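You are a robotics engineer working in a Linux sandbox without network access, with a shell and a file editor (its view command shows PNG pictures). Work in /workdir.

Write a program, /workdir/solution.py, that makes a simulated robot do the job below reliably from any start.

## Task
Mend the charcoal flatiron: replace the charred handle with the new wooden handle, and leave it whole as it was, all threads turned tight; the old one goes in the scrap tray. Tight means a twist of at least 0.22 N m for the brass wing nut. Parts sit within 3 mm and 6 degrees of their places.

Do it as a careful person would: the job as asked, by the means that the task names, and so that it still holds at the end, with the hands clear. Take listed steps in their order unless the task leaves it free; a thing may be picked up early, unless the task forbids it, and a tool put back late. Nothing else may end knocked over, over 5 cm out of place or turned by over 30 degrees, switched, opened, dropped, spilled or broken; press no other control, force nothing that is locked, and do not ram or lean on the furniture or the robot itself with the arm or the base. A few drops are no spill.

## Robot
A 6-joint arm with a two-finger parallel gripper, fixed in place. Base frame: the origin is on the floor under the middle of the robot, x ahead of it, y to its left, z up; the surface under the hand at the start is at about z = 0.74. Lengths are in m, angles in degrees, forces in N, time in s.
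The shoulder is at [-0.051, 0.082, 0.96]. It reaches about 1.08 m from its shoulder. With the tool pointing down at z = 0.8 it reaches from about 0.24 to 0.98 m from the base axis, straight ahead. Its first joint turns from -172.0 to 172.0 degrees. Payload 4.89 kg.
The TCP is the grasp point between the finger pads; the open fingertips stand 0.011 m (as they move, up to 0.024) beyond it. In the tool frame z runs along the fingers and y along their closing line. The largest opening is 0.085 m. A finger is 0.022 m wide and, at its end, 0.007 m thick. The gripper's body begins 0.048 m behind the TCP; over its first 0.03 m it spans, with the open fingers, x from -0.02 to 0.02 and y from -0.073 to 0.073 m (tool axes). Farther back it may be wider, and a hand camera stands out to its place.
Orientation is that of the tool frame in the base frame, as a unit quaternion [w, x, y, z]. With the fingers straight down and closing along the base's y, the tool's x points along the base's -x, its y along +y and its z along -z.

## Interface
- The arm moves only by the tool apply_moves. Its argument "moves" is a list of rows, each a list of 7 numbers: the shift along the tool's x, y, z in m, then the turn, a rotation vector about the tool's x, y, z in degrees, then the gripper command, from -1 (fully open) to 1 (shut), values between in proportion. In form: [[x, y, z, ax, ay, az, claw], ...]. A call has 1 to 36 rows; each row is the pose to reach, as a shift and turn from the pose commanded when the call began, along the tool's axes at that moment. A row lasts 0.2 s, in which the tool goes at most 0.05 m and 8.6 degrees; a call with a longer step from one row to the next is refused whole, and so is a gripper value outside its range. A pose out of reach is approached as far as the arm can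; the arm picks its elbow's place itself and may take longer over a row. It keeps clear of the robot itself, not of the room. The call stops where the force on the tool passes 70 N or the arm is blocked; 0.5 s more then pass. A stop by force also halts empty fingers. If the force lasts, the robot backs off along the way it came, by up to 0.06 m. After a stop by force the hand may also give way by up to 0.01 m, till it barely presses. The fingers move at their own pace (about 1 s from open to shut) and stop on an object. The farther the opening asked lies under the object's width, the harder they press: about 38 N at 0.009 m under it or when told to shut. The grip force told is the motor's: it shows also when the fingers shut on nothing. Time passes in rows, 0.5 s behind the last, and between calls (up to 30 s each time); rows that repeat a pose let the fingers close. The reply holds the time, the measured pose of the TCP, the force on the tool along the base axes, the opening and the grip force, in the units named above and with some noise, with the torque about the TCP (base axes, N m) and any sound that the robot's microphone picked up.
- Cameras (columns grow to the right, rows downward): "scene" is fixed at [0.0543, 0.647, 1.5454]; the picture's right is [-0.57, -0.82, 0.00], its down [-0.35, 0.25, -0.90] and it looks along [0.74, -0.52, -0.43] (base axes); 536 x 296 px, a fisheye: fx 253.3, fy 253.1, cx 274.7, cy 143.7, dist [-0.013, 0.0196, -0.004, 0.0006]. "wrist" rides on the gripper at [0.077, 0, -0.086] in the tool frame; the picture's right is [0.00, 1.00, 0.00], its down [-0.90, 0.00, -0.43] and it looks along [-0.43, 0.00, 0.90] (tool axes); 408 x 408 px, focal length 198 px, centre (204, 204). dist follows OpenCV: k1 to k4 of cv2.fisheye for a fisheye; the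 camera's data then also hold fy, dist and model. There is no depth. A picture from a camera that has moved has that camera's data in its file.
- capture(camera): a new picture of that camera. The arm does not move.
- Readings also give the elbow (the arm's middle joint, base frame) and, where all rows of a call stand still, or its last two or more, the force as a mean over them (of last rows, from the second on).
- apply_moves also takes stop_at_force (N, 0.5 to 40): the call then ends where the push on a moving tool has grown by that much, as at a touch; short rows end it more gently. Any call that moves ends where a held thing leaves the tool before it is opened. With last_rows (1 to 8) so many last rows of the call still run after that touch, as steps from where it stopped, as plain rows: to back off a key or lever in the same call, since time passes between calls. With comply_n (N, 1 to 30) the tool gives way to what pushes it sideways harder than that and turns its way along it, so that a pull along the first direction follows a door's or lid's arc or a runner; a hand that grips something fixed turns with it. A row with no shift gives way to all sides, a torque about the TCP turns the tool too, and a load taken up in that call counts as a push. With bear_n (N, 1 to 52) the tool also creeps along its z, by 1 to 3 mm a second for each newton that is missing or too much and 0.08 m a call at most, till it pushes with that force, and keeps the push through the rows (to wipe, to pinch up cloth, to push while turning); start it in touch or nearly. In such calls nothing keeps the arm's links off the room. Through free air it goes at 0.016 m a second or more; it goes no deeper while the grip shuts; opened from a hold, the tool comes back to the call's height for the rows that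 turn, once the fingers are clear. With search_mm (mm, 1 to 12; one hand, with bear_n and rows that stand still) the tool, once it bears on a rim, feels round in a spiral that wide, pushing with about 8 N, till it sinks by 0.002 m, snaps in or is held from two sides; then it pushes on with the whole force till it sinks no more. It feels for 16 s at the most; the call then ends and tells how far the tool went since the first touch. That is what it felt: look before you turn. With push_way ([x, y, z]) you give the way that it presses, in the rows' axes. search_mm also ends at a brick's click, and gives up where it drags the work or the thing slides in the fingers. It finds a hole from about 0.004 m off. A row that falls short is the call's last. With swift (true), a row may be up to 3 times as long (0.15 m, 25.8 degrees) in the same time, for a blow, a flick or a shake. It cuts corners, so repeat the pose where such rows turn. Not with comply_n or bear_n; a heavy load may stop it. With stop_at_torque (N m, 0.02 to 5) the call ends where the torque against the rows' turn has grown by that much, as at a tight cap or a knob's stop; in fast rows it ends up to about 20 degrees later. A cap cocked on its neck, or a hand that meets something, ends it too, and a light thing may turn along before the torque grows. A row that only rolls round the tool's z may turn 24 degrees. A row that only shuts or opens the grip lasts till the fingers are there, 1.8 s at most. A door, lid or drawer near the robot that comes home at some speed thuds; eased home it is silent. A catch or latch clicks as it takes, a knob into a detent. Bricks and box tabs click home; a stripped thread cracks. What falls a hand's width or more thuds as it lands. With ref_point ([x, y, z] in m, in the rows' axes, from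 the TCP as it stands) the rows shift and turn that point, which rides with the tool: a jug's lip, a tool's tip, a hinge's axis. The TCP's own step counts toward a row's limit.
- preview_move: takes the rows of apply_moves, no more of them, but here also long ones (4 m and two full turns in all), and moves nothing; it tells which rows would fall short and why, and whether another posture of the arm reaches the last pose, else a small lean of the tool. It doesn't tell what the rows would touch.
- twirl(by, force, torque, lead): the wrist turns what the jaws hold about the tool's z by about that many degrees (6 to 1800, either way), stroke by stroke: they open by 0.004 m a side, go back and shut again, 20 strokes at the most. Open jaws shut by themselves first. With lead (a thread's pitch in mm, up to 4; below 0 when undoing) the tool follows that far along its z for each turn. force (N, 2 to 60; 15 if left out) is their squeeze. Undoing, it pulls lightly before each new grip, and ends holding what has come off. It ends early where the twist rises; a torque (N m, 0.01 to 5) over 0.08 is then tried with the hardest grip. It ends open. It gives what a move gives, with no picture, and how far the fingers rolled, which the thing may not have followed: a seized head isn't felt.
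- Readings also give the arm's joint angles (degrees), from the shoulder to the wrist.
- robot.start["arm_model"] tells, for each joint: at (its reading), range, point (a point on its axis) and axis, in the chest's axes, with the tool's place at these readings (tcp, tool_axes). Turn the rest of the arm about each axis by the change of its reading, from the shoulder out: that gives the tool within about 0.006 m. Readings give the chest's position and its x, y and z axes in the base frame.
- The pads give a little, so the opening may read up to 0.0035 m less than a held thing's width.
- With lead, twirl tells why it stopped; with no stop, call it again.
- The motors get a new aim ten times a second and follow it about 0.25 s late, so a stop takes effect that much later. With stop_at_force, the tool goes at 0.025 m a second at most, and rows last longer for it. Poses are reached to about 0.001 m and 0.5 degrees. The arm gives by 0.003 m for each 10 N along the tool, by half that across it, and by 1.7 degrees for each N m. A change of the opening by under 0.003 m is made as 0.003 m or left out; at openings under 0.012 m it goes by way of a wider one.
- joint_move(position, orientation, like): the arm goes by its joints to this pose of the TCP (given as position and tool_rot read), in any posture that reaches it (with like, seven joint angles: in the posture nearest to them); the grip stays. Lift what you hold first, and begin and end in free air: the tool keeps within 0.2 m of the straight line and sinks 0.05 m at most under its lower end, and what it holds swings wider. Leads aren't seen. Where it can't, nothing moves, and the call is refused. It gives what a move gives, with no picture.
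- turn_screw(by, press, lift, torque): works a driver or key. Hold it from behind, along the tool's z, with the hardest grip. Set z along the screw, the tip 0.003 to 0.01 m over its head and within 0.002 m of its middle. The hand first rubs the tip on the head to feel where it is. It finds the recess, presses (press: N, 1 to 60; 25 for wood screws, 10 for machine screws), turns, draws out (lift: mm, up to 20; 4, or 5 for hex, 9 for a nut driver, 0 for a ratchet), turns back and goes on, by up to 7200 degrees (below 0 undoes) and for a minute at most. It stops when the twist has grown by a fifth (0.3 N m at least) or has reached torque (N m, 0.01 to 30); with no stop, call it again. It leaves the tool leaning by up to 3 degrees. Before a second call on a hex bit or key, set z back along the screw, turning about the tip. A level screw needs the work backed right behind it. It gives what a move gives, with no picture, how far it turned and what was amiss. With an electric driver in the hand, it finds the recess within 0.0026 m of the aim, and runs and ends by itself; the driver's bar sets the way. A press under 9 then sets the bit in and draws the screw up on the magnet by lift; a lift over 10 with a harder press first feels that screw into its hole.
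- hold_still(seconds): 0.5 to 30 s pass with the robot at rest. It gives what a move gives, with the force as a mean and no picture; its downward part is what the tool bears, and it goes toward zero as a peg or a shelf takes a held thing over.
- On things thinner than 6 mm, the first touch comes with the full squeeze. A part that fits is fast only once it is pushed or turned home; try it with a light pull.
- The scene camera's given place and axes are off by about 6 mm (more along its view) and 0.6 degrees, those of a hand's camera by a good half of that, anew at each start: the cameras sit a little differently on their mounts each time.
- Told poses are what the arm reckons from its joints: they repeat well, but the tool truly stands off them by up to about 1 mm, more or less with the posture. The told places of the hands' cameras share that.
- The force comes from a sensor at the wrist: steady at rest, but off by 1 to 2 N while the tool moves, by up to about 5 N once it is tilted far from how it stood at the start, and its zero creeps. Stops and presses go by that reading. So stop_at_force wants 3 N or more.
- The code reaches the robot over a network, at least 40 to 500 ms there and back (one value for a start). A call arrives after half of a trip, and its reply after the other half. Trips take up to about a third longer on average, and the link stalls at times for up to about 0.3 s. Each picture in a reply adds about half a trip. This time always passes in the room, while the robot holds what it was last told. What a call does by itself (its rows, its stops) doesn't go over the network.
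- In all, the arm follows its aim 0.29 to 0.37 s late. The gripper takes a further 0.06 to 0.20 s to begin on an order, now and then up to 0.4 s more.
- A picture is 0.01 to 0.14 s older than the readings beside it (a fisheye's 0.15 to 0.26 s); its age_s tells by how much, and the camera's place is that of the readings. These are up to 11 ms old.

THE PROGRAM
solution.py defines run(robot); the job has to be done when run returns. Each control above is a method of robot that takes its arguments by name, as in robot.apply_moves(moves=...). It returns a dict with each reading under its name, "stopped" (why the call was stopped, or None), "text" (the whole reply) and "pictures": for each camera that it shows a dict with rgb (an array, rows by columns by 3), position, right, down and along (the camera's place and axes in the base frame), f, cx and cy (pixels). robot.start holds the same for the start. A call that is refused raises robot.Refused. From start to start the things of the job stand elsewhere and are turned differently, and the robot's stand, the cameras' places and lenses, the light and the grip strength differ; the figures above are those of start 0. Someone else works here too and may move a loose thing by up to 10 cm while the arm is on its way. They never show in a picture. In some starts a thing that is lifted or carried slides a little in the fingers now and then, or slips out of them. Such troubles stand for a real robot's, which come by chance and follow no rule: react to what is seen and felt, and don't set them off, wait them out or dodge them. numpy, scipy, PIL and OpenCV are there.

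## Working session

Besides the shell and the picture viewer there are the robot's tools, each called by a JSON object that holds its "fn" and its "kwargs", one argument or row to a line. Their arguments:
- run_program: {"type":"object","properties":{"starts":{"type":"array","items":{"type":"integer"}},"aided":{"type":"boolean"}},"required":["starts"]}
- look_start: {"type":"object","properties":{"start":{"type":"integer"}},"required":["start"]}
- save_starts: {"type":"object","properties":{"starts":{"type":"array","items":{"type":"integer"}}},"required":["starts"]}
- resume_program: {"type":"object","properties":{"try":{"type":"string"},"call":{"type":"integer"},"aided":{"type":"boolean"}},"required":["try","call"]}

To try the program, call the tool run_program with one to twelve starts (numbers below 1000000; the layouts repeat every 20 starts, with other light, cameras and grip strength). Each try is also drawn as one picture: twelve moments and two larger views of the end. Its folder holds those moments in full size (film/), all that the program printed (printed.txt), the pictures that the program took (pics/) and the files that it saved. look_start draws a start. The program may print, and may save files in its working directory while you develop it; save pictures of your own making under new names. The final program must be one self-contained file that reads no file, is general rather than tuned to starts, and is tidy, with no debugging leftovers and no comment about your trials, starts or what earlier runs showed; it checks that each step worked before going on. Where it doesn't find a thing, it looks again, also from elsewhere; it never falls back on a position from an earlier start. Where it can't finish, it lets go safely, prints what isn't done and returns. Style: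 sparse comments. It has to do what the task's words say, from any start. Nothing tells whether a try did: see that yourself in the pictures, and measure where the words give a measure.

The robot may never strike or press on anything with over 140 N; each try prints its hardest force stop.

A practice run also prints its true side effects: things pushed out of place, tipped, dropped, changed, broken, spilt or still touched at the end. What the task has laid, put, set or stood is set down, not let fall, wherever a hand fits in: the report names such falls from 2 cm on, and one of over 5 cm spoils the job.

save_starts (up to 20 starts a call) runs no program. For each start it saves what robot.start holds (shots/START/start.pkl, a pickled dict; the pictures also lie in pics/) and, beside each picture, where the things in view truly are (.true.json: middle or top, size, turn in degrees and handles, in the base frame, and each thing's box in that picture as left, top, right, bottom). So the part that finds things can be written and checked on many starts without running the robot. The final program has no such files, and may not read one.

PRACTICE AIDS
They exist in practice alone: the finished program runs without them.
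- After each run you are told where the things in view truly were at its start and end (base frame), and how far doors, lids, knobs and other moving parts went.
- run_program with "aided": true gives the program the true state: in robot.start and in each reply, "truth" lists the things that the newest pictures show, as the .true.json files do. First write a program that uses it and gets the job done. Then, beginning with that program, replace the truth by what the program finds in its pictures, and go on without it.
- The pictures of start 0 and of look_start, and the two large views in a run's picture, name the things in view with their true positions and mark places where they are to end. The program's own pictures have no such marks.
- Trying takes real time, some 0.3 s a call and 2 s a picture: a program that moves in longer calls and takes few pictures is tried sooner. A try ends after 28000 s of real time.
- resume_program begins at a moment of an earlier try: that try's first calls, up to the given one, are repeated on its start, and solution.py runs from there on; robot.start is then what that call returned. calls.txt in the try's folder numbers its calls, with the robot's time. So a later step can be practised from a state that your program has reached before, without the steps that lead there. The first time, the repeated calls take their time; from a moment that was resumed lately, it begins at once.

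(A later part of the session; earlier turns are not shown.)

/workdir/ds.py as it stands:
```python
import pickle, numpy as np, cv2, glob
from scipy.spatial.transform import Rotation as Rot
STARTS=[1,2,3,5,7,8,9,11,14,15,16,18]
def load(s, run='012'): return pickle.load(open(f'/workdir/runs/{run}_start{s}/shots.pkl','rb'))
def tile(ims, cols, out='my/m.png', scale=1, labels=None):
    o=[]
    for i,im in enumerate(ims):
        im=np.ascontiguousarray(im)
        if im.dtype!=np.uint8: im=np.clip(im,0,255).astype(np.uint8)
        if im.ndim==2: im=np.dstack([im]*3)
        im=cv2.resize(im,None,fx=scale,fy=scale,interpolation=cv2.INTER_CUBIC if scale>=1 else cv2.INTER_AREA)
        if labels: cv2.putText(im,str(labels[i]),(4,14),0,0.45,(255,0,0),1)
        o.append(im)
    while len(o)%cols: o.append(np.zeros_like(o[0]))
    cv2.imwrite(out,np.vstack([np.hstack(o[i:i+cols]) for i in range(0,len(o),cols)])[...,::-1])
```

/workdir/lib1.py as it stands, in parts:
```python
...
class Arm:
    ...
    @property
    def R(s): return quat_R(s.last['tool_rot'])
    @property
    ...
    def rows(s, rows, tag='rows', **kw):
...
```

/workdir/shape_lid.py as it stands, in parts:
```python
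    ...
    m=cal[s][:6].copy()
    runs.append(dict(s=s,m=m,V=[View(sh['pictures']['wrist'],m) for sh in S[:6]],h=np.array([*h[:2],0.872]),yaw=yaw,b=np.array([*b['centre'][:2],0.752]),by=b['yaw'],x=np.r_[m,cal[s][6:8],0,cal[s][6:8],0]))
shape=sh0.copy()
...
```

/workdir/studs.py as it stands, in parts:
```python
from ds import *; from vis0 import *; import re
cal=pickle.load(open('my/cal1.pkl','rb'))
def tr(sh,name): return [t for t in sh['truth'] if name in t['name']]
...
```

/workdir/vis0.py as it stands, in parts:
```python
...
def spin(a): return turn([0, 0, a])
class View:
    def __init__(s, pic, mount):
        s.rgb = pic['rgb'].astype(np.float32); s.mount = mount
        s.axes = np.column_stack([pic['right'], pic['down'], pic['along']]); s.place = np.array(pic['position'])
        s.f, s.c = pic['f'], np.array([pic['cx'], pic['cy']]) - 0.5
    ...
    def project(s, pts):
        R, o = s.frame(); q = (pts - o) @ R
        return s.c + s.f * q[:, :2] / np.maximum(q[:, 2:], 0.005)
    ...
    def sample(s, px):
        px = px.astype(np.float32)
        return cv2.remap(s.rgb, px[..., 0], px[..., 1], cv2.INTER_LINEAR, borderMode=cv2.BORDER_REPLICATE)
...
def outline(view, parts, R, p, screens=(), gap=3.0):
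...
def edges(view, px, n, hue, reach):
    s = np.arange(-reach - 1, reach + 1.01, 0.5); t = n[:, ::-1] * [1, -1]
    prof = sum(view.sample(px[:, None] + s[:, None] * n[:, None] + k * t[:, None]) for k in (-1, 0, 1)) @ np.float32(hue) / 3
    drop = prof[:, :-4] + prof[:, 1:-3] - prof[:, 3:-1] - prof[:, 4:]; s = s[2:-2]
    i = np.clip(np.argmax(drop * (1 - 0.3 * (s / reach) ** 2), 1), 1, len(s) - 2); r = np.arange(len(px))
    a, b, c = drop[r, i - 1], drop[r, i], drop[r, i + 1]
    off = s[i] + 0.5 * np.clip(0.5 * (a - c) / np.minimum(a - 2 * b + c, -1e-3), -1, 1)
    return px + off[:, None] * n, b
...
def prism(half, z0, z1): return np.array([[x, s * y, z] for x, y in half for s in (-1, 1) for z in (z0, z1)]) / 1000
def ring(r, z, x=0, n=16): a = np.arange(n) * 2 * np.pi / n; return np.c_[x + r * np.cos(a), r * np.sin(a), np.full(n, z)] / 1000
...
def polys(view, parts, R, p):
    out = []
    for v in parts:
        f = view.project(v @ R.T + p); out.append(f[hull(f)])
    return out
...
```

```bash
cd /workdir && cat > perview.py <<'E'
from ds import *; from vis0 import *
cal=pickle.load(open('my/cal1.pkl','rb'))
def tr(sh,name): return [t for t in sh['truth'] if name in t['name']]
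s_=[-87.6,-83.54,120.11,29.7,45.46,51.3,52.37,48.36,38.,20.75,1.54,-45.15,-43.6,-92.95,-46.65,23.46,318.13,128.31]
def lid(s):
    X=[s[0],s[1],-54,-14,26,62,95,s[2]]
    return [prism(zip(X,s[3:11]),s[11],s[12]), np.array([[s[13]+2.5+2.5*np.cos(a),y,s[14]+2.5*np.sin(a)] for a in np.arange(8)*np.pi/4 for y in(-s[15],s[15])])/1000]
L=lid(s_); B=[box(-318.1,318.1,128.3,0,0)]
SCR=[box(-87,87,15,0,36)]; POST=[np.vstack([ring(9,-42,x),ring(9,0,x),ring(4,23,x)]) for x in (-68,68)]+[np.vstack([ring(3,-42,103),ring(9,-22,103),ring(9,-28,103)])]
for s in (14,16,2):
    S=load(s); h=np.array(tr(S[0],'charred')[0]['centre']); i=np.array(tr(S[0],'iron')[0]['centre']); d=i-h
    yaw=round(np.degrees(np.arctan2(d[1],d[0]))/90)*90; b=tr(S[0],'teal')[0]
    R,p,Rb,pb=spin(yaw+.15),np.array([*h[:2],0.872]),spin(b['yaw']),np.array([*b['centre'][:2],0.752])
    print(s,np.round(cal[s],2))
    for k in (0,1,2,3,4,5,6,8,11,12,19,20):
        sh=S[k]; m=cal[s][:6].copy(); v=View(sh['pictures']['wrist'],m)
        q=sh['tool_rot']; T=Rotation.from_quat([*q[1:],q[0]]).as_matrix()
        told=T.T@(v.place-sh['position'])*1000
        for reach in (5,3,2):
            P,N=outline(v,L,R,p,polys(v,SCR+POST,R,p),gap=2.5); P=P@R.T+p; px=v.project(P)
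            q,w=edges(v,px,N,(0.5,0.5,-1),reach); ok=(w>0.4*np.percentile(w,75))&(px[:,1]<228); O=[(P[ok],N[ok],q[ok])]
            P,N=outline(v,B,Rb,pb,polys(v,L+SCR,R,p),gap=5); P=P@Rb.T+pb; px=v.project(P)
            q,w=edges(v,px,N,(-1,0.3,0.7),reach); ok=(w>0.5*np.percentile(w,75))&(px[:,1]<228); O+=[(P[ok],N[ok],q[ok])]
            def res(x):
                m[:]=x; return np.concatenate([np.sum((v.project(P)-q)*N,1) for P,N,q in O])
            r=least_squares(res,m.copy(),loss='cauchy',f_scale=0.3); res(r.x)
        print('  ',k,sh['tag'],np.round(told,1),'m',np.round(m,2),'world',np.round(v.axes@(m[:3]-cal[s][:3]),1),np.round(v.axes@(m[3:]-cal[s][3:6]),2),np.round(np.median(abs(r.fun)),2))
E
python3 perview.py
```

```text
14 [ 0.02 -3.03  4.77 -0.17  0.28  0.12  1.96 -1.47  0.11  2.55 -1.46 -0.  ]
   0 over [ 77.6  -0.3 -85.7] m [ 1.28 -1.61  5.29 -0.15  0.39  0.16] world [-1.3  1.5  0.1] [-0.01  0.12  0.  ] 0.12
   1 cal [ 77.4   0.9 -85.8] m [-1.58 -1.86  5.37 -0.25  0.25  0.07] world [-1.6  1.3 -0. ] [0.04 0.09 0.03] 0.11
   2 cal [ 77.9  -0.1 -85.9] m [ 0.8  -1.4   5.68 -0.15  0.44  0.18] world [-1.1  1.7 -0.1] [-0.05  0.16  0.01] 0.1
   3 cal [ 76.4  -0.9 -85.9] m [ 1.89 -4.39  4.25 -0.04  0.3   0.14] world [-1.8  1.6 -0.1] [-0.    0.13 -0.02] 0.09
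   4 cal [ 76.    0.4 -85.9] m [-0.41 -4.41  4.38 -0.07  0.02 -0.06] world [-0.7  1.3 -0.3] [0.03 0.32 0.05] 0.08
   5  [ 76.1   0.2 -86. ] m [-0.72 -4.52  4.51 -0.16  0.06  0.04] world [-0.7  1.5 -0.4] [ 0.01  0.23 -0.03] 0.09
   6  [ 76.5   0.6 -85.8] m [-0.84 -4.35  4.66 -0.16  0.07 -0.03] world [-0.9  1.2 -0.5] [0.01 0.25 0.04] 0.13
   8  [ 77.8  -0.3 -85.6] m [ 2.05 -1.82  4.97 -0.2   0.31  0.16] world [-2.   1.2  0.3] [ 0.03  0.05 -0.03] 0.11
   11  [ 76.    0.3 -85.4] m [-1.97 -4.74  5.05 -0.12  0.31  0.13] world [-2.   1.4 -1. ] [ 0.05 -0.03 -0.  ] 0.12
   12  [ 76.2   0.6 -85.8] m [-1.35 -5.1   4.95 -0.24  0.17 -0.02] world [-1.4  1.8 -1.1] [-0.07  0.16  0.08] 0.09
   19 bare [ 77.5  -0.1 -85.7] m [ 0.66 -1.88  5.53 -0.16  0.48  0.16] world [-0.6  1.4 -0.2] [-0.01  0.2   0.05] 0.13
   20 bare [ 76.2  -0.8 -85.4] m [ 1.26 -4.34  4.33  0.02  0.33  0.14] world [-1.4  1.2 -0.2] [ 0.05  0.19 -0.  ] 0.09
16 [ 0.25 -3.7  -1.63  0.06 -0.17  0.1  -0.62  1.71  0.12 -0.82  1.6   0.06]
   0 over [ 77.2   0.4 -85.8] m [-1.22 -3.19 -1.02  0.04 -0.21  0.15] world [ 0.7 -1.5 -0.3] [-0.01 -0.02 -0.06] 0.08
   1 cal [ 76.3  -0.8 -85.7] m [ 1.91 -4.47 -1.98  0.19 -0.2   0.15] world [ 0.1 -1.9 -0. ] [-0.05 -0.13 -0.05] 0.07
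   2 cal [ 75.8   0.6 -85.6] m [-0.62 -4.63 -2.06  0.16 -0.28  0.09] world [ 0.4 -1.3 -0. ] [-0.13 -0.05 -0.04] 0.06
   3 cal [ 77.1   0.8 -85.7] m [-0.79 -3.28 -1.19 -0.1  -0.21  0.15] world [ 0.1 -1.2 -0.2] [-0.08 -0.14 -0.06] 0.05
   4 cal [ 77.6  -0.  -85.7] m [ 0.68 -2.67 -1.13 -0.01 -0.02  0.22] world [-0.1 -1.2 -0. ] [-0.14 -0.15 -0.04] 0.08
   5  [ 76.9   1.3 -85.5] m [-0.87 -3.56 -1.31 -0.02 -0.23  0.14] world [ 0.3 -1.1 -0.2] [-0.04 -0.08 -0.06] 0.07
   6  [ 77.    0.7 -85.5] m [-0.51 -3.82 -1.33 -0.1  -0.27  0.12] world [ 0.  -0.8 -0.3] [-0.08 -0.17 -0.06] 0.1
   8  [ 76.8  -1.1 -85.1] m [ 2.4  -4.14 -1.72  0.11 -0.2   0.11] world [ 0.4 -2.2 -0.1] [ 0.02 -0.04 -0.03] 0.13
   11  [ 77.2   0.1 -85.5] m [-1.74 -3.54 -0.53  0.07 -0.08  0.26] world [ 0.6 -2.  -0.9] [ 0.16  0.01 -0.1 ] 0.09
   12  [ 77.1   0.6 -85.6] m [-0.6  -4.35 -0.49 -0.14 -0.31  0.05] world [-0.1 -0.8 -1.3] [-0.14 -0.2  -0.01] 0.07
   19 bare [ 76.5   1.2 -85.7] m [-0.8  -3.94 -1.12 -0.05 -0.29  0.12] world [-0.  -1.1 -0.6] [-0.09 -0.11 -0.07] 0.09
   20 bare [ 76.    0.3 -85.6] m [ 0.36 -4.99 -1.8   0.2  -0.28  0.12] world [-0.1 -1.2 -0.4] [-0.14 -0.09 -0.06] 0.05
2 [ 2.38  0.58 -0.01 -0.12  0.05 -0.32 -0.11 -0.52  0.1  -0.36 -0.42  0.  ]
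   0 over [ 77.3   0.9 -85.2] m [ 2.06  1.34  0.14 -0.03  0.06 -0.37] world [0.3 0.7 0.2] [-0.09 -0.01  0.05] 0.07
   1 cal [ 75.9   0.1 -85.4] m [ 1.83  0.46 -0.33 -0.13  0.08 -0.32] world [0.2 0.6 0.2] [-0.03  0.01  0.02] 0.08
   2 cal [ 77.1   0.9 -85.5] m [ 2.74  1.04 -0.22 -0.19 -0.03 -0.37] world [-0.4  0.3  0.4] [ 0.09 -0.09  0.01] 0.05
   3 cal [ 77.6  -0.4 -85.9] m [ 3.01  0.39  0.13 -0.14  0.02 -0.35] world [-0.2  0.6 -0.2] [-0.04 -0.03  0.02] 0.05
   4 cal [ 76.4  -0.9 -85.5] m [ 3.   -0.45 -0.25 -0.24  0.01 -0.32] world [ 0.5  1.1 -0.2] [-0.13  0.02 -0.01] 0.04
   5  [ 76.5  -0.3 -86. ] m [ 2.27 -0.54 -0.3  -0.26  0.1  -0.24] world [-0.1  1.1 -0.2] [-0.14 -0.07 -0.05] 0.08
   6  [ 76.4  -0.9 -85.8] m [ 2.49 -0.72 -0.58 -0.32  0.05 -0.27] world [ 0.1  1.4 -0. ] [-0.2  -0.02 -0.05] 0.09
   8  [ 77.4   0.6 -85.6] m [ 3.4   0.53 -0.27 -0.26 -0.1  -0.41] world [-1.  -0.2  0.2] [ 0.15 -0.18  0.02] 0.1
   11  [ 76.3  -0.7 -85.5] m [ 1.76 -0.36  0.58 -0.14  0.2  -0.15] world [-0.6  0.6 -0.9] [-0.03 -0.21 -0.09] 0.08
   12  [ 76.3  -1.  -85.4] m [ 2.33 -0.47  0.19 -0.2   0.14 -0.25] world [-0.   0.9 -0.6] [-0.09 -0.11 -0.02] 0.11
   19 bare [ 77.2   0.9 -85.7] m [ 2.59  0.58 -0.14 -0.25 -0.03 -0.37] world [-0.2 -0.1  0.1] [ 0.13 -0.1   0.01] 0.1
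   20 bare [ 77.5  -0.6 -85.5] m [ 3.08  0.44 -0.04 -0.07  0.03 -0.33] world [-0.1  0.7 -0. ] [-0.03  0.05  0.  ] 0.05
```

```bash
cd /workdir && cat > told.py <<'E'
from ds import *; from vis0 import *
cal=pickle.load(open('my/cal1.pkl','rb'))
for s in STARTS:
    S=load(s); A=[];b=[];A2=[];b2=[]; rows=[]
    for sh in S:
        pic=sh['pictures']['wrist']; C=np.column_stack([pic['right'],pic['down'],pic['along']])
        q=sh['tool_rot']; T=Rotation.from_quat([*q[1:],q[0]]).as_matrix()
        rows.append((T,C,pic['position']-np.array(sh['position'])))
    M=Rotation.from_matrix([T.T@C for T,C,d in rows]).mean().as_matrix()
    for T,C,d in rows:
        A.append(np.hstack([T,np.eye(3)[:,:2]])); b.append(d*1000)
        b2.append(np.degrees(Rotation.from_matrix(C@M.T@T.T).as_rotvec()))
    A=np.vstack(A); x=np.linalg.lstsq(A,np.concatenate(b),rcond=None)[0]; y=np.linalg.lstsq(A,np.concatenate(b2),rcond=None)[0]
    print(s,'mount',np.round(x[:3],2),'world',np.round(x[3:],2),'sd',np.round(np.std(A@x-np.concatenate(b)),2),'rot world',np.round(y[3:],2),'sd',np.round(np.std(A@y-np.concatenate(b2)),2),'vis',np.round(cal[s][6:8],2), 'diff',np.round(cal[s][6:8]-x[3:],2))
E
python3 told.py
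```

```text
1 mount [ 7.678e+01  2.000e-02 -8.567e+01] world [ 0.76 -0.05] sd 0.16 rot world [0.08 0.01] sd 0.05 vis [0.92 0.26] diff [0.16 0.31]
2 mount [ 7.678e+01  7.000e-02 -8.568e+01] world [-0.77 -0.5 ] sd 0.2 rot world [ 0.   -0.01] sd 0.06 vis [-0.11 -0.52] diff [ 0.67 -0.02]
3 mount [ 7.679e+01  6.000e-02 -8.578e+01] world [ 0.01 -0.62] sd 0.17 rot world [0.01 0.02] sd 0.04 vis [ 0.31 -0.88] diff [ 0.3  -0.26]
5 mount [ 7.684e+01 -4.000e-02 -8.571e+01] world [0.67 0.4 ] sd 0.18 rot world [ 0.03 -0.02] sd 0.04 vis [0.86 0.91] diff [0.19 0.51]
7 mount [ 7.685e+01  2.000e-02 -8.567e+01] world [ 0.81 -0.27] sd 0.19 rot world [-0.02 -0.07] sd 0.04 vis [ 1.57 -0.3 ] diff [ 0.76 -0.03]
8 mount [ 7.678e+01 -5.000e-02 -8.573e+01] world [-0.54 -0.51] sd 0.27 rot world [-0.09  0.02] sd 0.06 vis [-0.83 -0.58] diff [-0.29 -0.07]
9 mount [ 7.687e+01  2.000e-02 -8.565e+01] world [0.28 0.83] sd 0.2 rot world [-0.02 -0.04] sd 0.05 vis [0.94 0.5 ] diff [ 0.66 -0.33]
11 mount [ 7.680e+01  2.000e-02 -8.561e+01] world [ 0.91 -0.31] sd 0.18 rot world [0.03 0.03] sd 0.05 vis [ 0.87 -0.28] diff [-0.04  0.03]
14 mount [ 7.682e+01  5.000e-02 -8.569e+01] world [ 0.5  -0.75] sd 0.19 rot world [-0.08 -0.1 ] sd 0.04 vis [ 1.96 -1.47] diff [ 1.46 -0.72]
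15 mount [ 7.685e+01  6.000e-02 -8.574e+01] world [-0.58 -0.46] sd 0.21 rot world [ 0.01 -0.02] sd 0.06 vis [-0.6  -0.34] diff [-0.02  0.12]
16 mount [ 7.684e+01 -4.000e-02 -8.559e+01] world [-0.09  0.91] sd 0.23 rot world [0.06 0.11] sd 0.06 vis [-0.62  1.71] diff [-0.53  0.8 ]
18 mount [ 7.631e+01  1.000e-02 -8.455e+01] world [-0.7   0.71] sd 0.18 rot world [-0.03  0.01] sd 0.05 vis [-0.11  0.72] diff [0.59 0.01]
```

```bash
cd /workdir && cat > colours.py <<'E'
from ds import *; from vis0 import *
import json
def tr(sh,name): return [t for t in sh['truth'] if name in t['name']]
def col(v,p):
    px=v.project(np.array([p])); g=np.stack(np.meshgrid(np.arange(-2,3),np.arange(-2,3)),-1)+px[0]
    return np.median(v.sample(g).reshape(-1,3),0)
def ch(c): return f"{c.mean():3.0f} {(c[0]-c[1])/(c[0]+c[1]):+.2f} {(c[1]-c[2])/(c[1]+c[2]):+.2f}"
print('    table            teal             wood             lid              tray             char')
for s in STARTS:
    S=load(s); v=View(S[0]['pictures']['wrist'],np.zeros(6)); h=np.array(tr(S[0],'charred')[0]['centre'])
    n=S[0]['pictures']['wrist']['position']-h; n[2]=0; n/=np.linalg.norm(n)
    print(f'{s:2d}',*[ch(col(v,p))+' |' for p in (h+0.2*n+[0,0,-.14],h+0.09*n+[0,0,-.13],np.array(tr(S[0],'new')[0]['centre'])+[0,0,.008],h+0.025*n+[0,0,-.055],tr(S[0],'scrap')[0]['top'],h+[0,0,.01])])
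E
python3 colours.py; python3 -c "
from ds import *
ims=[pickle.load(open(f'shots/{s}/start.pkl','rb'))['pictures']['wrist']['rgb'] for s in range(20)]
tile(ims,5,scale=0.8,labels=list(range(20)))
for s in range(20):
    d=pickle.load(open(f'shots/{s}/start.pkl','rb')); print(s,d['position'],d['tool_rot'],d['joint angles'])
"
```

```text
    table            teal             wood             lid              tray             char
 1 152 +0.03 +0.10 | 104 -0.20 -0.02 | 163 +0.12 +0.18 |  83 +0.12 +0.41 | 153 -0.01 +0.01 |  64 -0.01 -0.01 |
 2 162 +0.02 +0.09 | 101 -0.22 -0.04 | 162 +0.09 +0.19 | 113 +0.09 +0.38 | 173 -0.03 -0.01 |  76 -0.02 -0.03 |
 3 123 +0.03 +0.10 |  74 -0.23 -0.02 | 113 +0.15 +0.22 |  84 +0.11 +0.39 | 142 -0.02 +0.00 |  56 -0.02 -0.01 |
 5 148 +0.04 +0.08 |  90 -0.21 -0.03 | 160 +0.11 +0.16 |  99 +0.11 +0.39 | 153 -0.01 -0.01 |  66 +0.00 -0.03 |
 7 156 +0.05 +0.10 |  97 -0.19 -0.02 | 165 +0.12 +0.17 | 106 +0.12 +0.40 | 160 +0.00 +0.00 |  71 +0.01 -0.00 |
 8 132 +0.05 +0.12 |  86 -0.19 -0.00 | 146 +0.12 +0.16 |  70 +0.14 +0.43 | 121 +0.00 +0.02 |  56 +0.01 +0.01 |
 9 163 +0.04 +0.11 | 101 -0.20 -0.01 | 178 +0.13 +0.19 | 110 +0.12 +0.40 | 183 -0.01 +0.02 |  73 +0.00 -0.00 |
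11 116 +0.03 +0.12 |  69 -0.22 -0.01 | 116 +0.15 +0.21 |  79 +0.12 +0.42 | 137 -0.01 +0.01 |  52 -0.01 -0.00 |
14  97 +0.05 +0.15 |  58 -0.19 +0.01 | 100 +0.17 +0.25 |  64 +0.14 +0.45 | 113 +0.00 +0.03 |  42 +0.01 +0.01 |
15 150 +0.06 +0.13 | 102 -0.17 +0.00 | 161 +0.14 +0.18 |  83 +0.14 +0.43 | 144 +0.01 +0.03 |  68 +0.02 +0.01 |
16 127 +0.04 +0.13 |  88 -0.21 +0.01 | 135 +0.11 +0.16 |  69 +0.12 +0.44 | 138 -0.01 +0.04 |  56 -0.01 +0.01 |
18 122 +0.04 +0.11 |  74 -0.21 -0.02 | 126 +0.12 +0.17 |  71 +0.12 +0.43 | 124 -0.02 +0.01 |  50 -0.00 -0.02 |
0 [0.2614, 0.4953, 1.1457] [0.0, 0.001, 1.0, -0.001] [53.4, 3.5, 0.0, 86.0, 89.4, 90.0, 53.5]
1 [0.5005, -0.2525, 1.165] [0.0, 0.0, 1.0, 0.0] [-45.1, -0.2, 0.0, 87.0, 86.8, 90.0, -45.1]
2 [0.3146, 0.3414, 1.1687] [0.0, 0.0, 1.0, 0.0] [35.0, -11.7, 0.0, 96.6, 84.9, 90.0, 35.0]
3 [0.2286, 0.542, 1.1156] [0.0, 0.0, 1.0, 0.0] [59.1, 8.2, 0.0, 85.2, 93.3, 90.0, 59.1]
4 [0.0619, 0.4482, 1.1754] [-0.001, 0.0, 1.0, 0.0] [72.3, -8.4, 0.0, 93.0, 84.5, 89.9, 72.3]
5 [0.5337, 0.324, 1.1439] [0.0, 0.0, 1.0, 0.001] [20.9, 8.9, 0.0, 80.2, 89.2, 90.0, 20.8]
6 [0.2786, 0.4164, 1.0987] [0.0, 0.0, 1.0, 0.0] [45.7, -5.3, 0.0, 101.5, 96.2, 90.0, 45.7]
7 [0.0773, 0.6077, 1.0907] [0.0, 0.0, 1.0, 0.0] [75.7, 14.0, 0.0, 81.8, 95.8, 90.0, 75.6]
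8 [0.4116, 0.3804, 1.1829] [0.0, 0.0, 1.0, 0.0] [32.2, 1.4, 0.0, 82.7, 84.1, 90.0, 32.3]
9 [0.1072, 0.5405, 1.159] [0.0, 0.0, 1.0, 0.0] [70.7, 4.6, 0.0, 82.8, 87.5, 90.0, 70.7]
10 [0.0292, 0.4876, 1.151] [-0.001, 0.001, 1.0, 0.001] [77.7, -3.0, 0.0, 91.8, 88.8, 89.9, 77.7]
11 [0.4384, 0.1942, 1.1303] [0.0, 0.0, 1.0, 0.0] [8.8, -12.0, 0.0, 102.5, 90.5, 90.0, 8.8]
12 [0.0959, 0.4645, 1.188] [0.0, 0.001, 1.0, 0.0] [68.9, -5.8, 0.0, 88.9, 83.1, 90.0, 68.9]
13 [0.4272, 0.2034, 1.1375] [0.0, 0.0, 1.0, 0.001] [10.3, -12.8, 0.0, 102.1, 89.2, 89.9, 10.3]
14 [0.3785, 0.2413, 1.0878] [0.002, 0.001, 1.0, 0.001] [17.6, -15.6, 0.0, 111.4, 96.0, 90.0, 17.7]
15 [0.401, 0.1742, 1.0878] [0.0, 0.0, 1.0, 0.0] [6.6, -18.1, 0.0, 113.0, 95.0, 90.0, 6.6]
16 [0.5096, 0.1763, 1.1183] [0.0, 0.0, 1.0, 0.0] [5.3, -3.7, 0.0, 97.2, 93.5, 90.0, 5.3]
17 [0.2185, 0.5162, 1.184] [0.0, 0.0, 1.0, 0.0] [58.6, 4.5, 0.0, 79.3, 83.8, 90.0, 58.6]
18 [0.171, 0.4078, 1.1032] [0.0, 0.001, 1.0, 0.001] [56.3, -12.3, 0.0, 106.7, 94.5, 90.0, 56.4]
19 [0.3454, 0.2763, 1.1525] [0.0, 0.0, 1.0, 0.001] [24.3, -16.1, 0.0, 102.3, 86.3, 89.9, 24.3]
```

View /workdir/my/m.png

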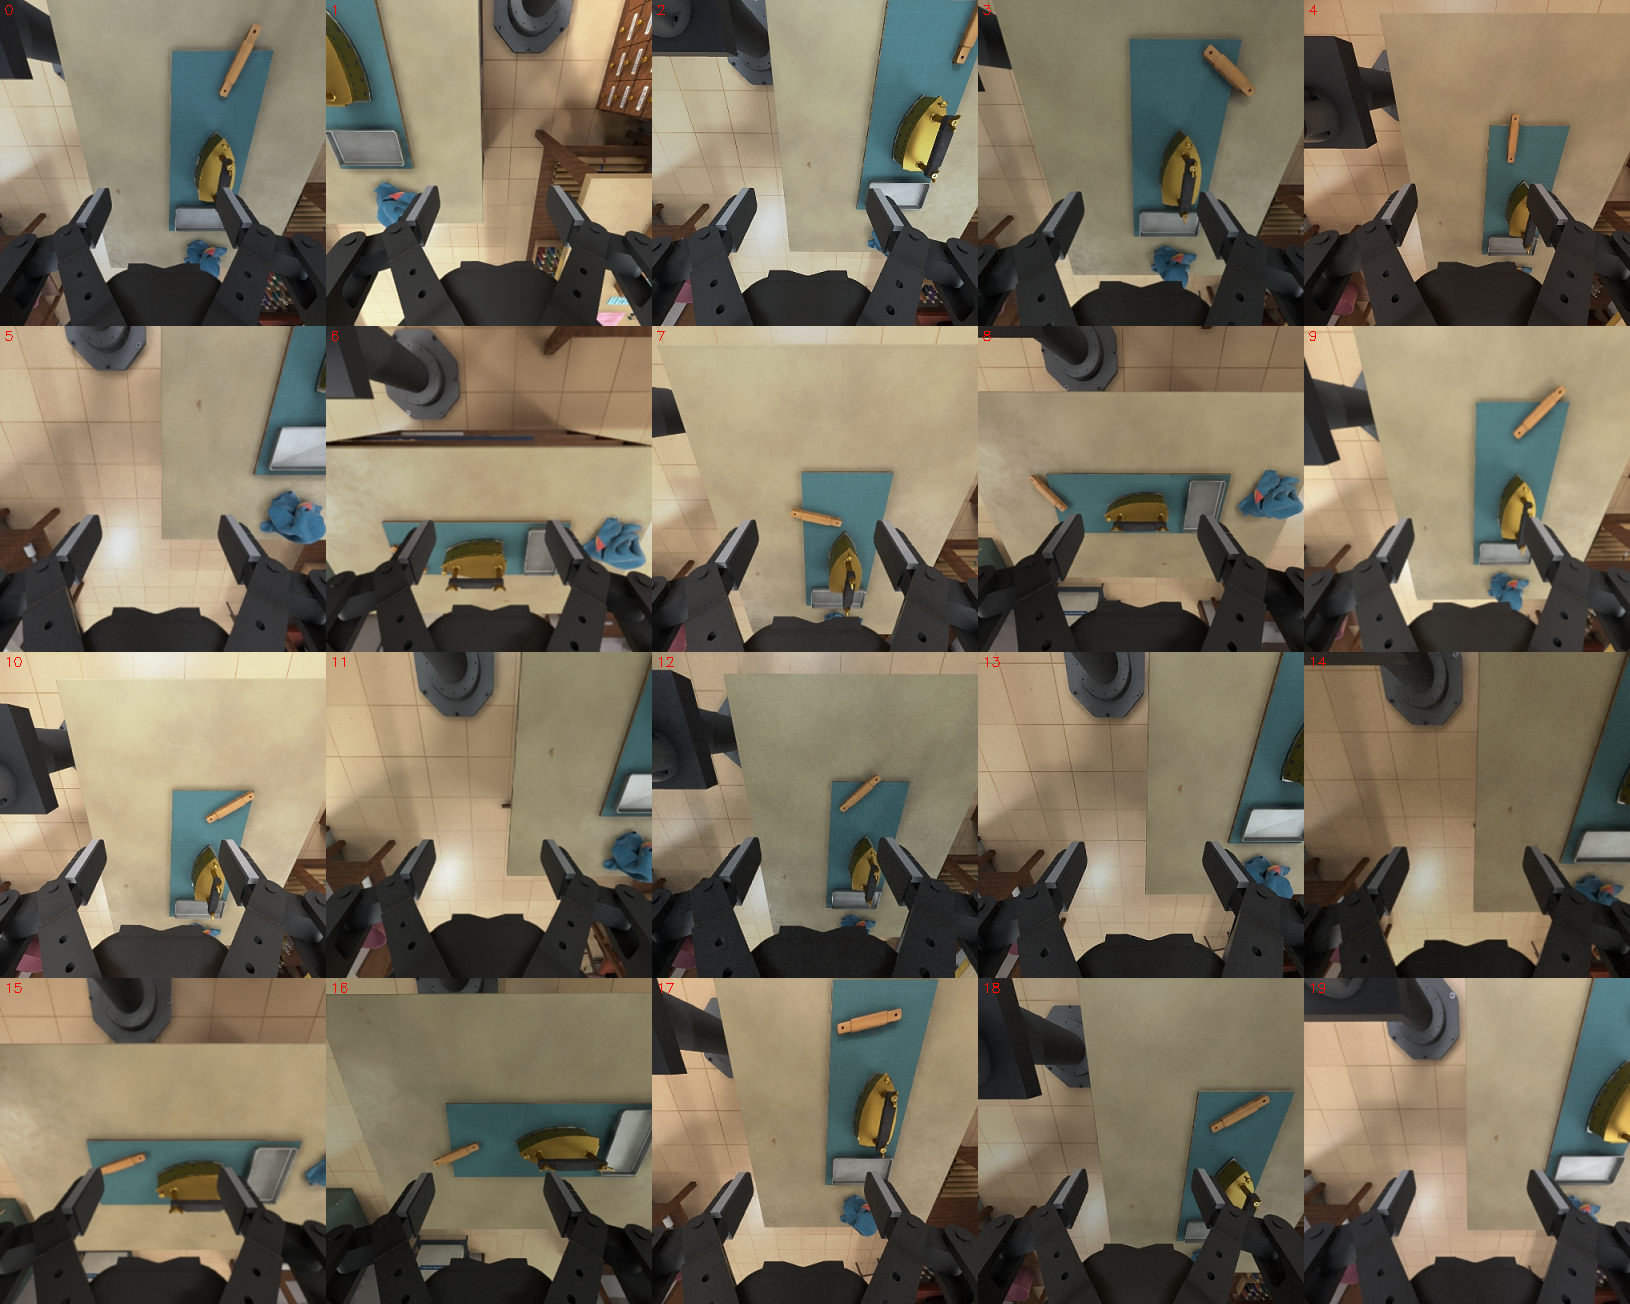

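```bash
cd /workdir && python3 -c "
import pickle
for s in (0,1,8):
    d=pickle.load(open(f'shots/{s}/start.pkl','rb')); print(s,list(d.keys())); print(d['arm_model'])
for s in range(20):
    d=pickle.load(open(f'shots/{s}/start.pkl','rb')); print(s,d['chest position'],d['arm_model']['joints'][0]['point'] if 'joints' in d['arm_model'] else '', d['pictures']['wrist']['f'], d['pictures']['wrist']['rgb'].shape,[t['foot_top_z'] for t in d.get('truth',[]) if 'teal' in t['name']])
"; grep -rh -i "preview" runs/*/printed.txt | head -5; grep -l preview runs/*/solution.py | head
```

```text
0 ['stopped', 'text', 't', 'position', 'tool_rot', 'contact_force', 'moment', 'opening', 'grip_force', 'joint angles', 'elbow', 'chest position', 'chest axes', 'pictures', 'arm_model']
{'at': [53.4, 3.49, 0.0, 86.0, 89.43, 90.04, 53.48], 'range': [[-170.0, 170.0], [-95.0, 112.0], [0.0, 0.0], [2.0, 164.0], [-66.0, 273.0], [-170.0, 170.0], [-175.0, 175.0]], 'point': [[0.06, 0.0, 0.0], [-0.0508, 0.0823, 0.0], [-0.0508, 0.0823, 0.0], [0.0698, 0.025, 0.4242], [0.3035, 0.3397, 0.4277], [0.2015, 0.4154, 0.4277], [0.2611, 0.4955, 0.3276]], 'axis': [[0.0, 0.0, 1.0], [-0.8029, 0.5962, 0.0], [0.0, 0.0, 0.0], [-0.8029, 0.5962, 0.0], [0.8029, -0.5962, 0.0], [-0.5962, -0.8029, 0.001], [0.0, -0.0012, -1.0]], 'slides': [False, False, False, False, False, False, False], 'tcp': [0.2611, 0.4954, 0.1856], 'tool_axes': [[-1.0, 0.0013, 0.0], [0.0013, 1.0, -0.0012], [0.0, -0.0012, -1.0]]}
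1 ['stopped', 'text', 't', 'position', 'tool_rot', 'contact_force', 'moment', 'opening', 'grip_force', 'joint angles', 'elbow', 'chest position', 'chest axes', 'pictures', 'arm_model']
{'at': [-45.11, -0.22, 0.0, 87.0, 86.76, 89.99, -45.12], 'range': [[-170.0, 170.0], [-95.0, 112.0], [0.0, 0.0], [2.0, 164.0], [-66.0, 273.0], [-170.0, 170.0], [-175.0, 175.0]], 'point': [[0.06, 0.0, 0.0], [0.1578, 0.0974, 0.0], [0.1578, 0.0974, 0.0], [0.0638, 0.0061, 0.425], [0.34, -0.2712, 0.447], [0.43, -0.1816, 0.447], [0.5006, -0.2524, 0.347]], 'axis': [[0.0, 0.0, 1.0], [0.7085, 0.7057, 0.0], [0.0, 0.0, 0.0], [0.7085, 0.7057, 0.0], [-0.7085, -0.7057, 0.0], [-0.7057, 0.7085, 0.0002], [-0.0001, 0.0003, -1.0]], 'slides': [False, False, False, False, False, False, False], 'tcp': [0.5005, -0.2524, 0.205], 'tool_axes': [[-1.0, -0.0002, 0.0001], [-0.0002, 1.0, 0.0003], [-0.0001, 0.0003, -1.0]]}
8 ['stopped', 'text', 't', 'position', 'tool_rot', 'contact_force', 'moment', 'opening', 'grip_force', 'joint angles', 'elbow', 'chest position', 'chest axes', 'pictures', 'arm_model']
{'at': [32.24, 1.42, 0.0, 82.69, 84.1, 89.98, 32.25], 'range': [[-170.0, 170.0], [-95.0, 112.0], [0.0, 0.0], [2.0, 164.0], [-66.0, 273.0], [-170.0, 170.0], [-175.0, 175.0]], 'point': [[0.06, 0.0, 0.0], [-0.0136, 0.1167, 0.0], [-0.0136, 0.1167, 0.0], [0.0652, 0.0115, 0.4249], [0.395, 0.2196, 0.4651], [0.3272, 0.327, 0.4651], [0.4117, 0.3803, 0.3651]], 'axis': [[0.0, 0.0, 1.0], [-0.5335, 0.8458, 0.0], [0.0, 0.0, 0.0], [-0.5335, 0.8458, 0.0], [0.5335, -0.8458, 0.0], [-0.8458, -0.5335, 0.0002], [-0.0004, 0.0002, -1.0]], 'slides': [False, False, False, False, False, False, False], 'tcp': [0.4117, 0.3804, 0.223], 'tool_axes': [[-1.0, 0.0002, 0.0004], [0.0002, 1.0, 0.0002], [-0.0004, 0.0002, -1.0]]}
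0 [0.0, -0.0002, 0.96]  198.2 (408, 408, 3) []
1 [-0.0001, -0.0, 0.96]  198.2 (408, 408, 3) []
2 [0.0001, 0.0001, 0.9599]  198.2 (408, 408, 3) []
3 [0.0002, 0.0001, 0.9601]  198.2 (408, 408, 3) []
4 [-0.0001, 0.0002, 0.96]  198.2 (408, 408, 3) []
5 [0.0002, -0.0, 0.96]  198.2 (408, 408, 3) []
6 [0.0, 0.0002, 0.9602]  198.2 (408, 408, 3) []
7 [0.0, 0.0001, 0.9601]  198.2 (408, 408, 3) []
8 [0.0, -0.0001, 0.96]  198.2 (408, 408, 3) []
9 [-0.0, -0.0, 0.9601]  198.2 (408, 408, 3) []
10 [-0.0002, -0.0, 0.9602]  198.2 (408, 408, 3) []
11 [-0.0001, -0.0, 0.96]  198.2 (408, 408, 3) []
12 [-0.0001, 0.0001, 0.96]  198.2 (408, 408, 3) []
13 [0.0001, 0.0001, 0.9601]  198.2 (408, 408, 3) []
14 [0.0001, -0.0002, 0.9599]  198.2 (408, 408, 3) []
15 [-0.0, 0.0, 0.9599]  198.2 (408, 408, 3) []
16 [0.0, 0.0003, 0.9601]  198.2 (408, 408, 3) []
17 [0.0, 0.0, 0.96]  198.2 (408, 408, 3) []
18 [-0.0, 0.0, 0.96]  198.2 (408, 408, 3) []
19 [-0.0001, -0.0001, 0.9602]  198.2 (408, 408, 3) []
```

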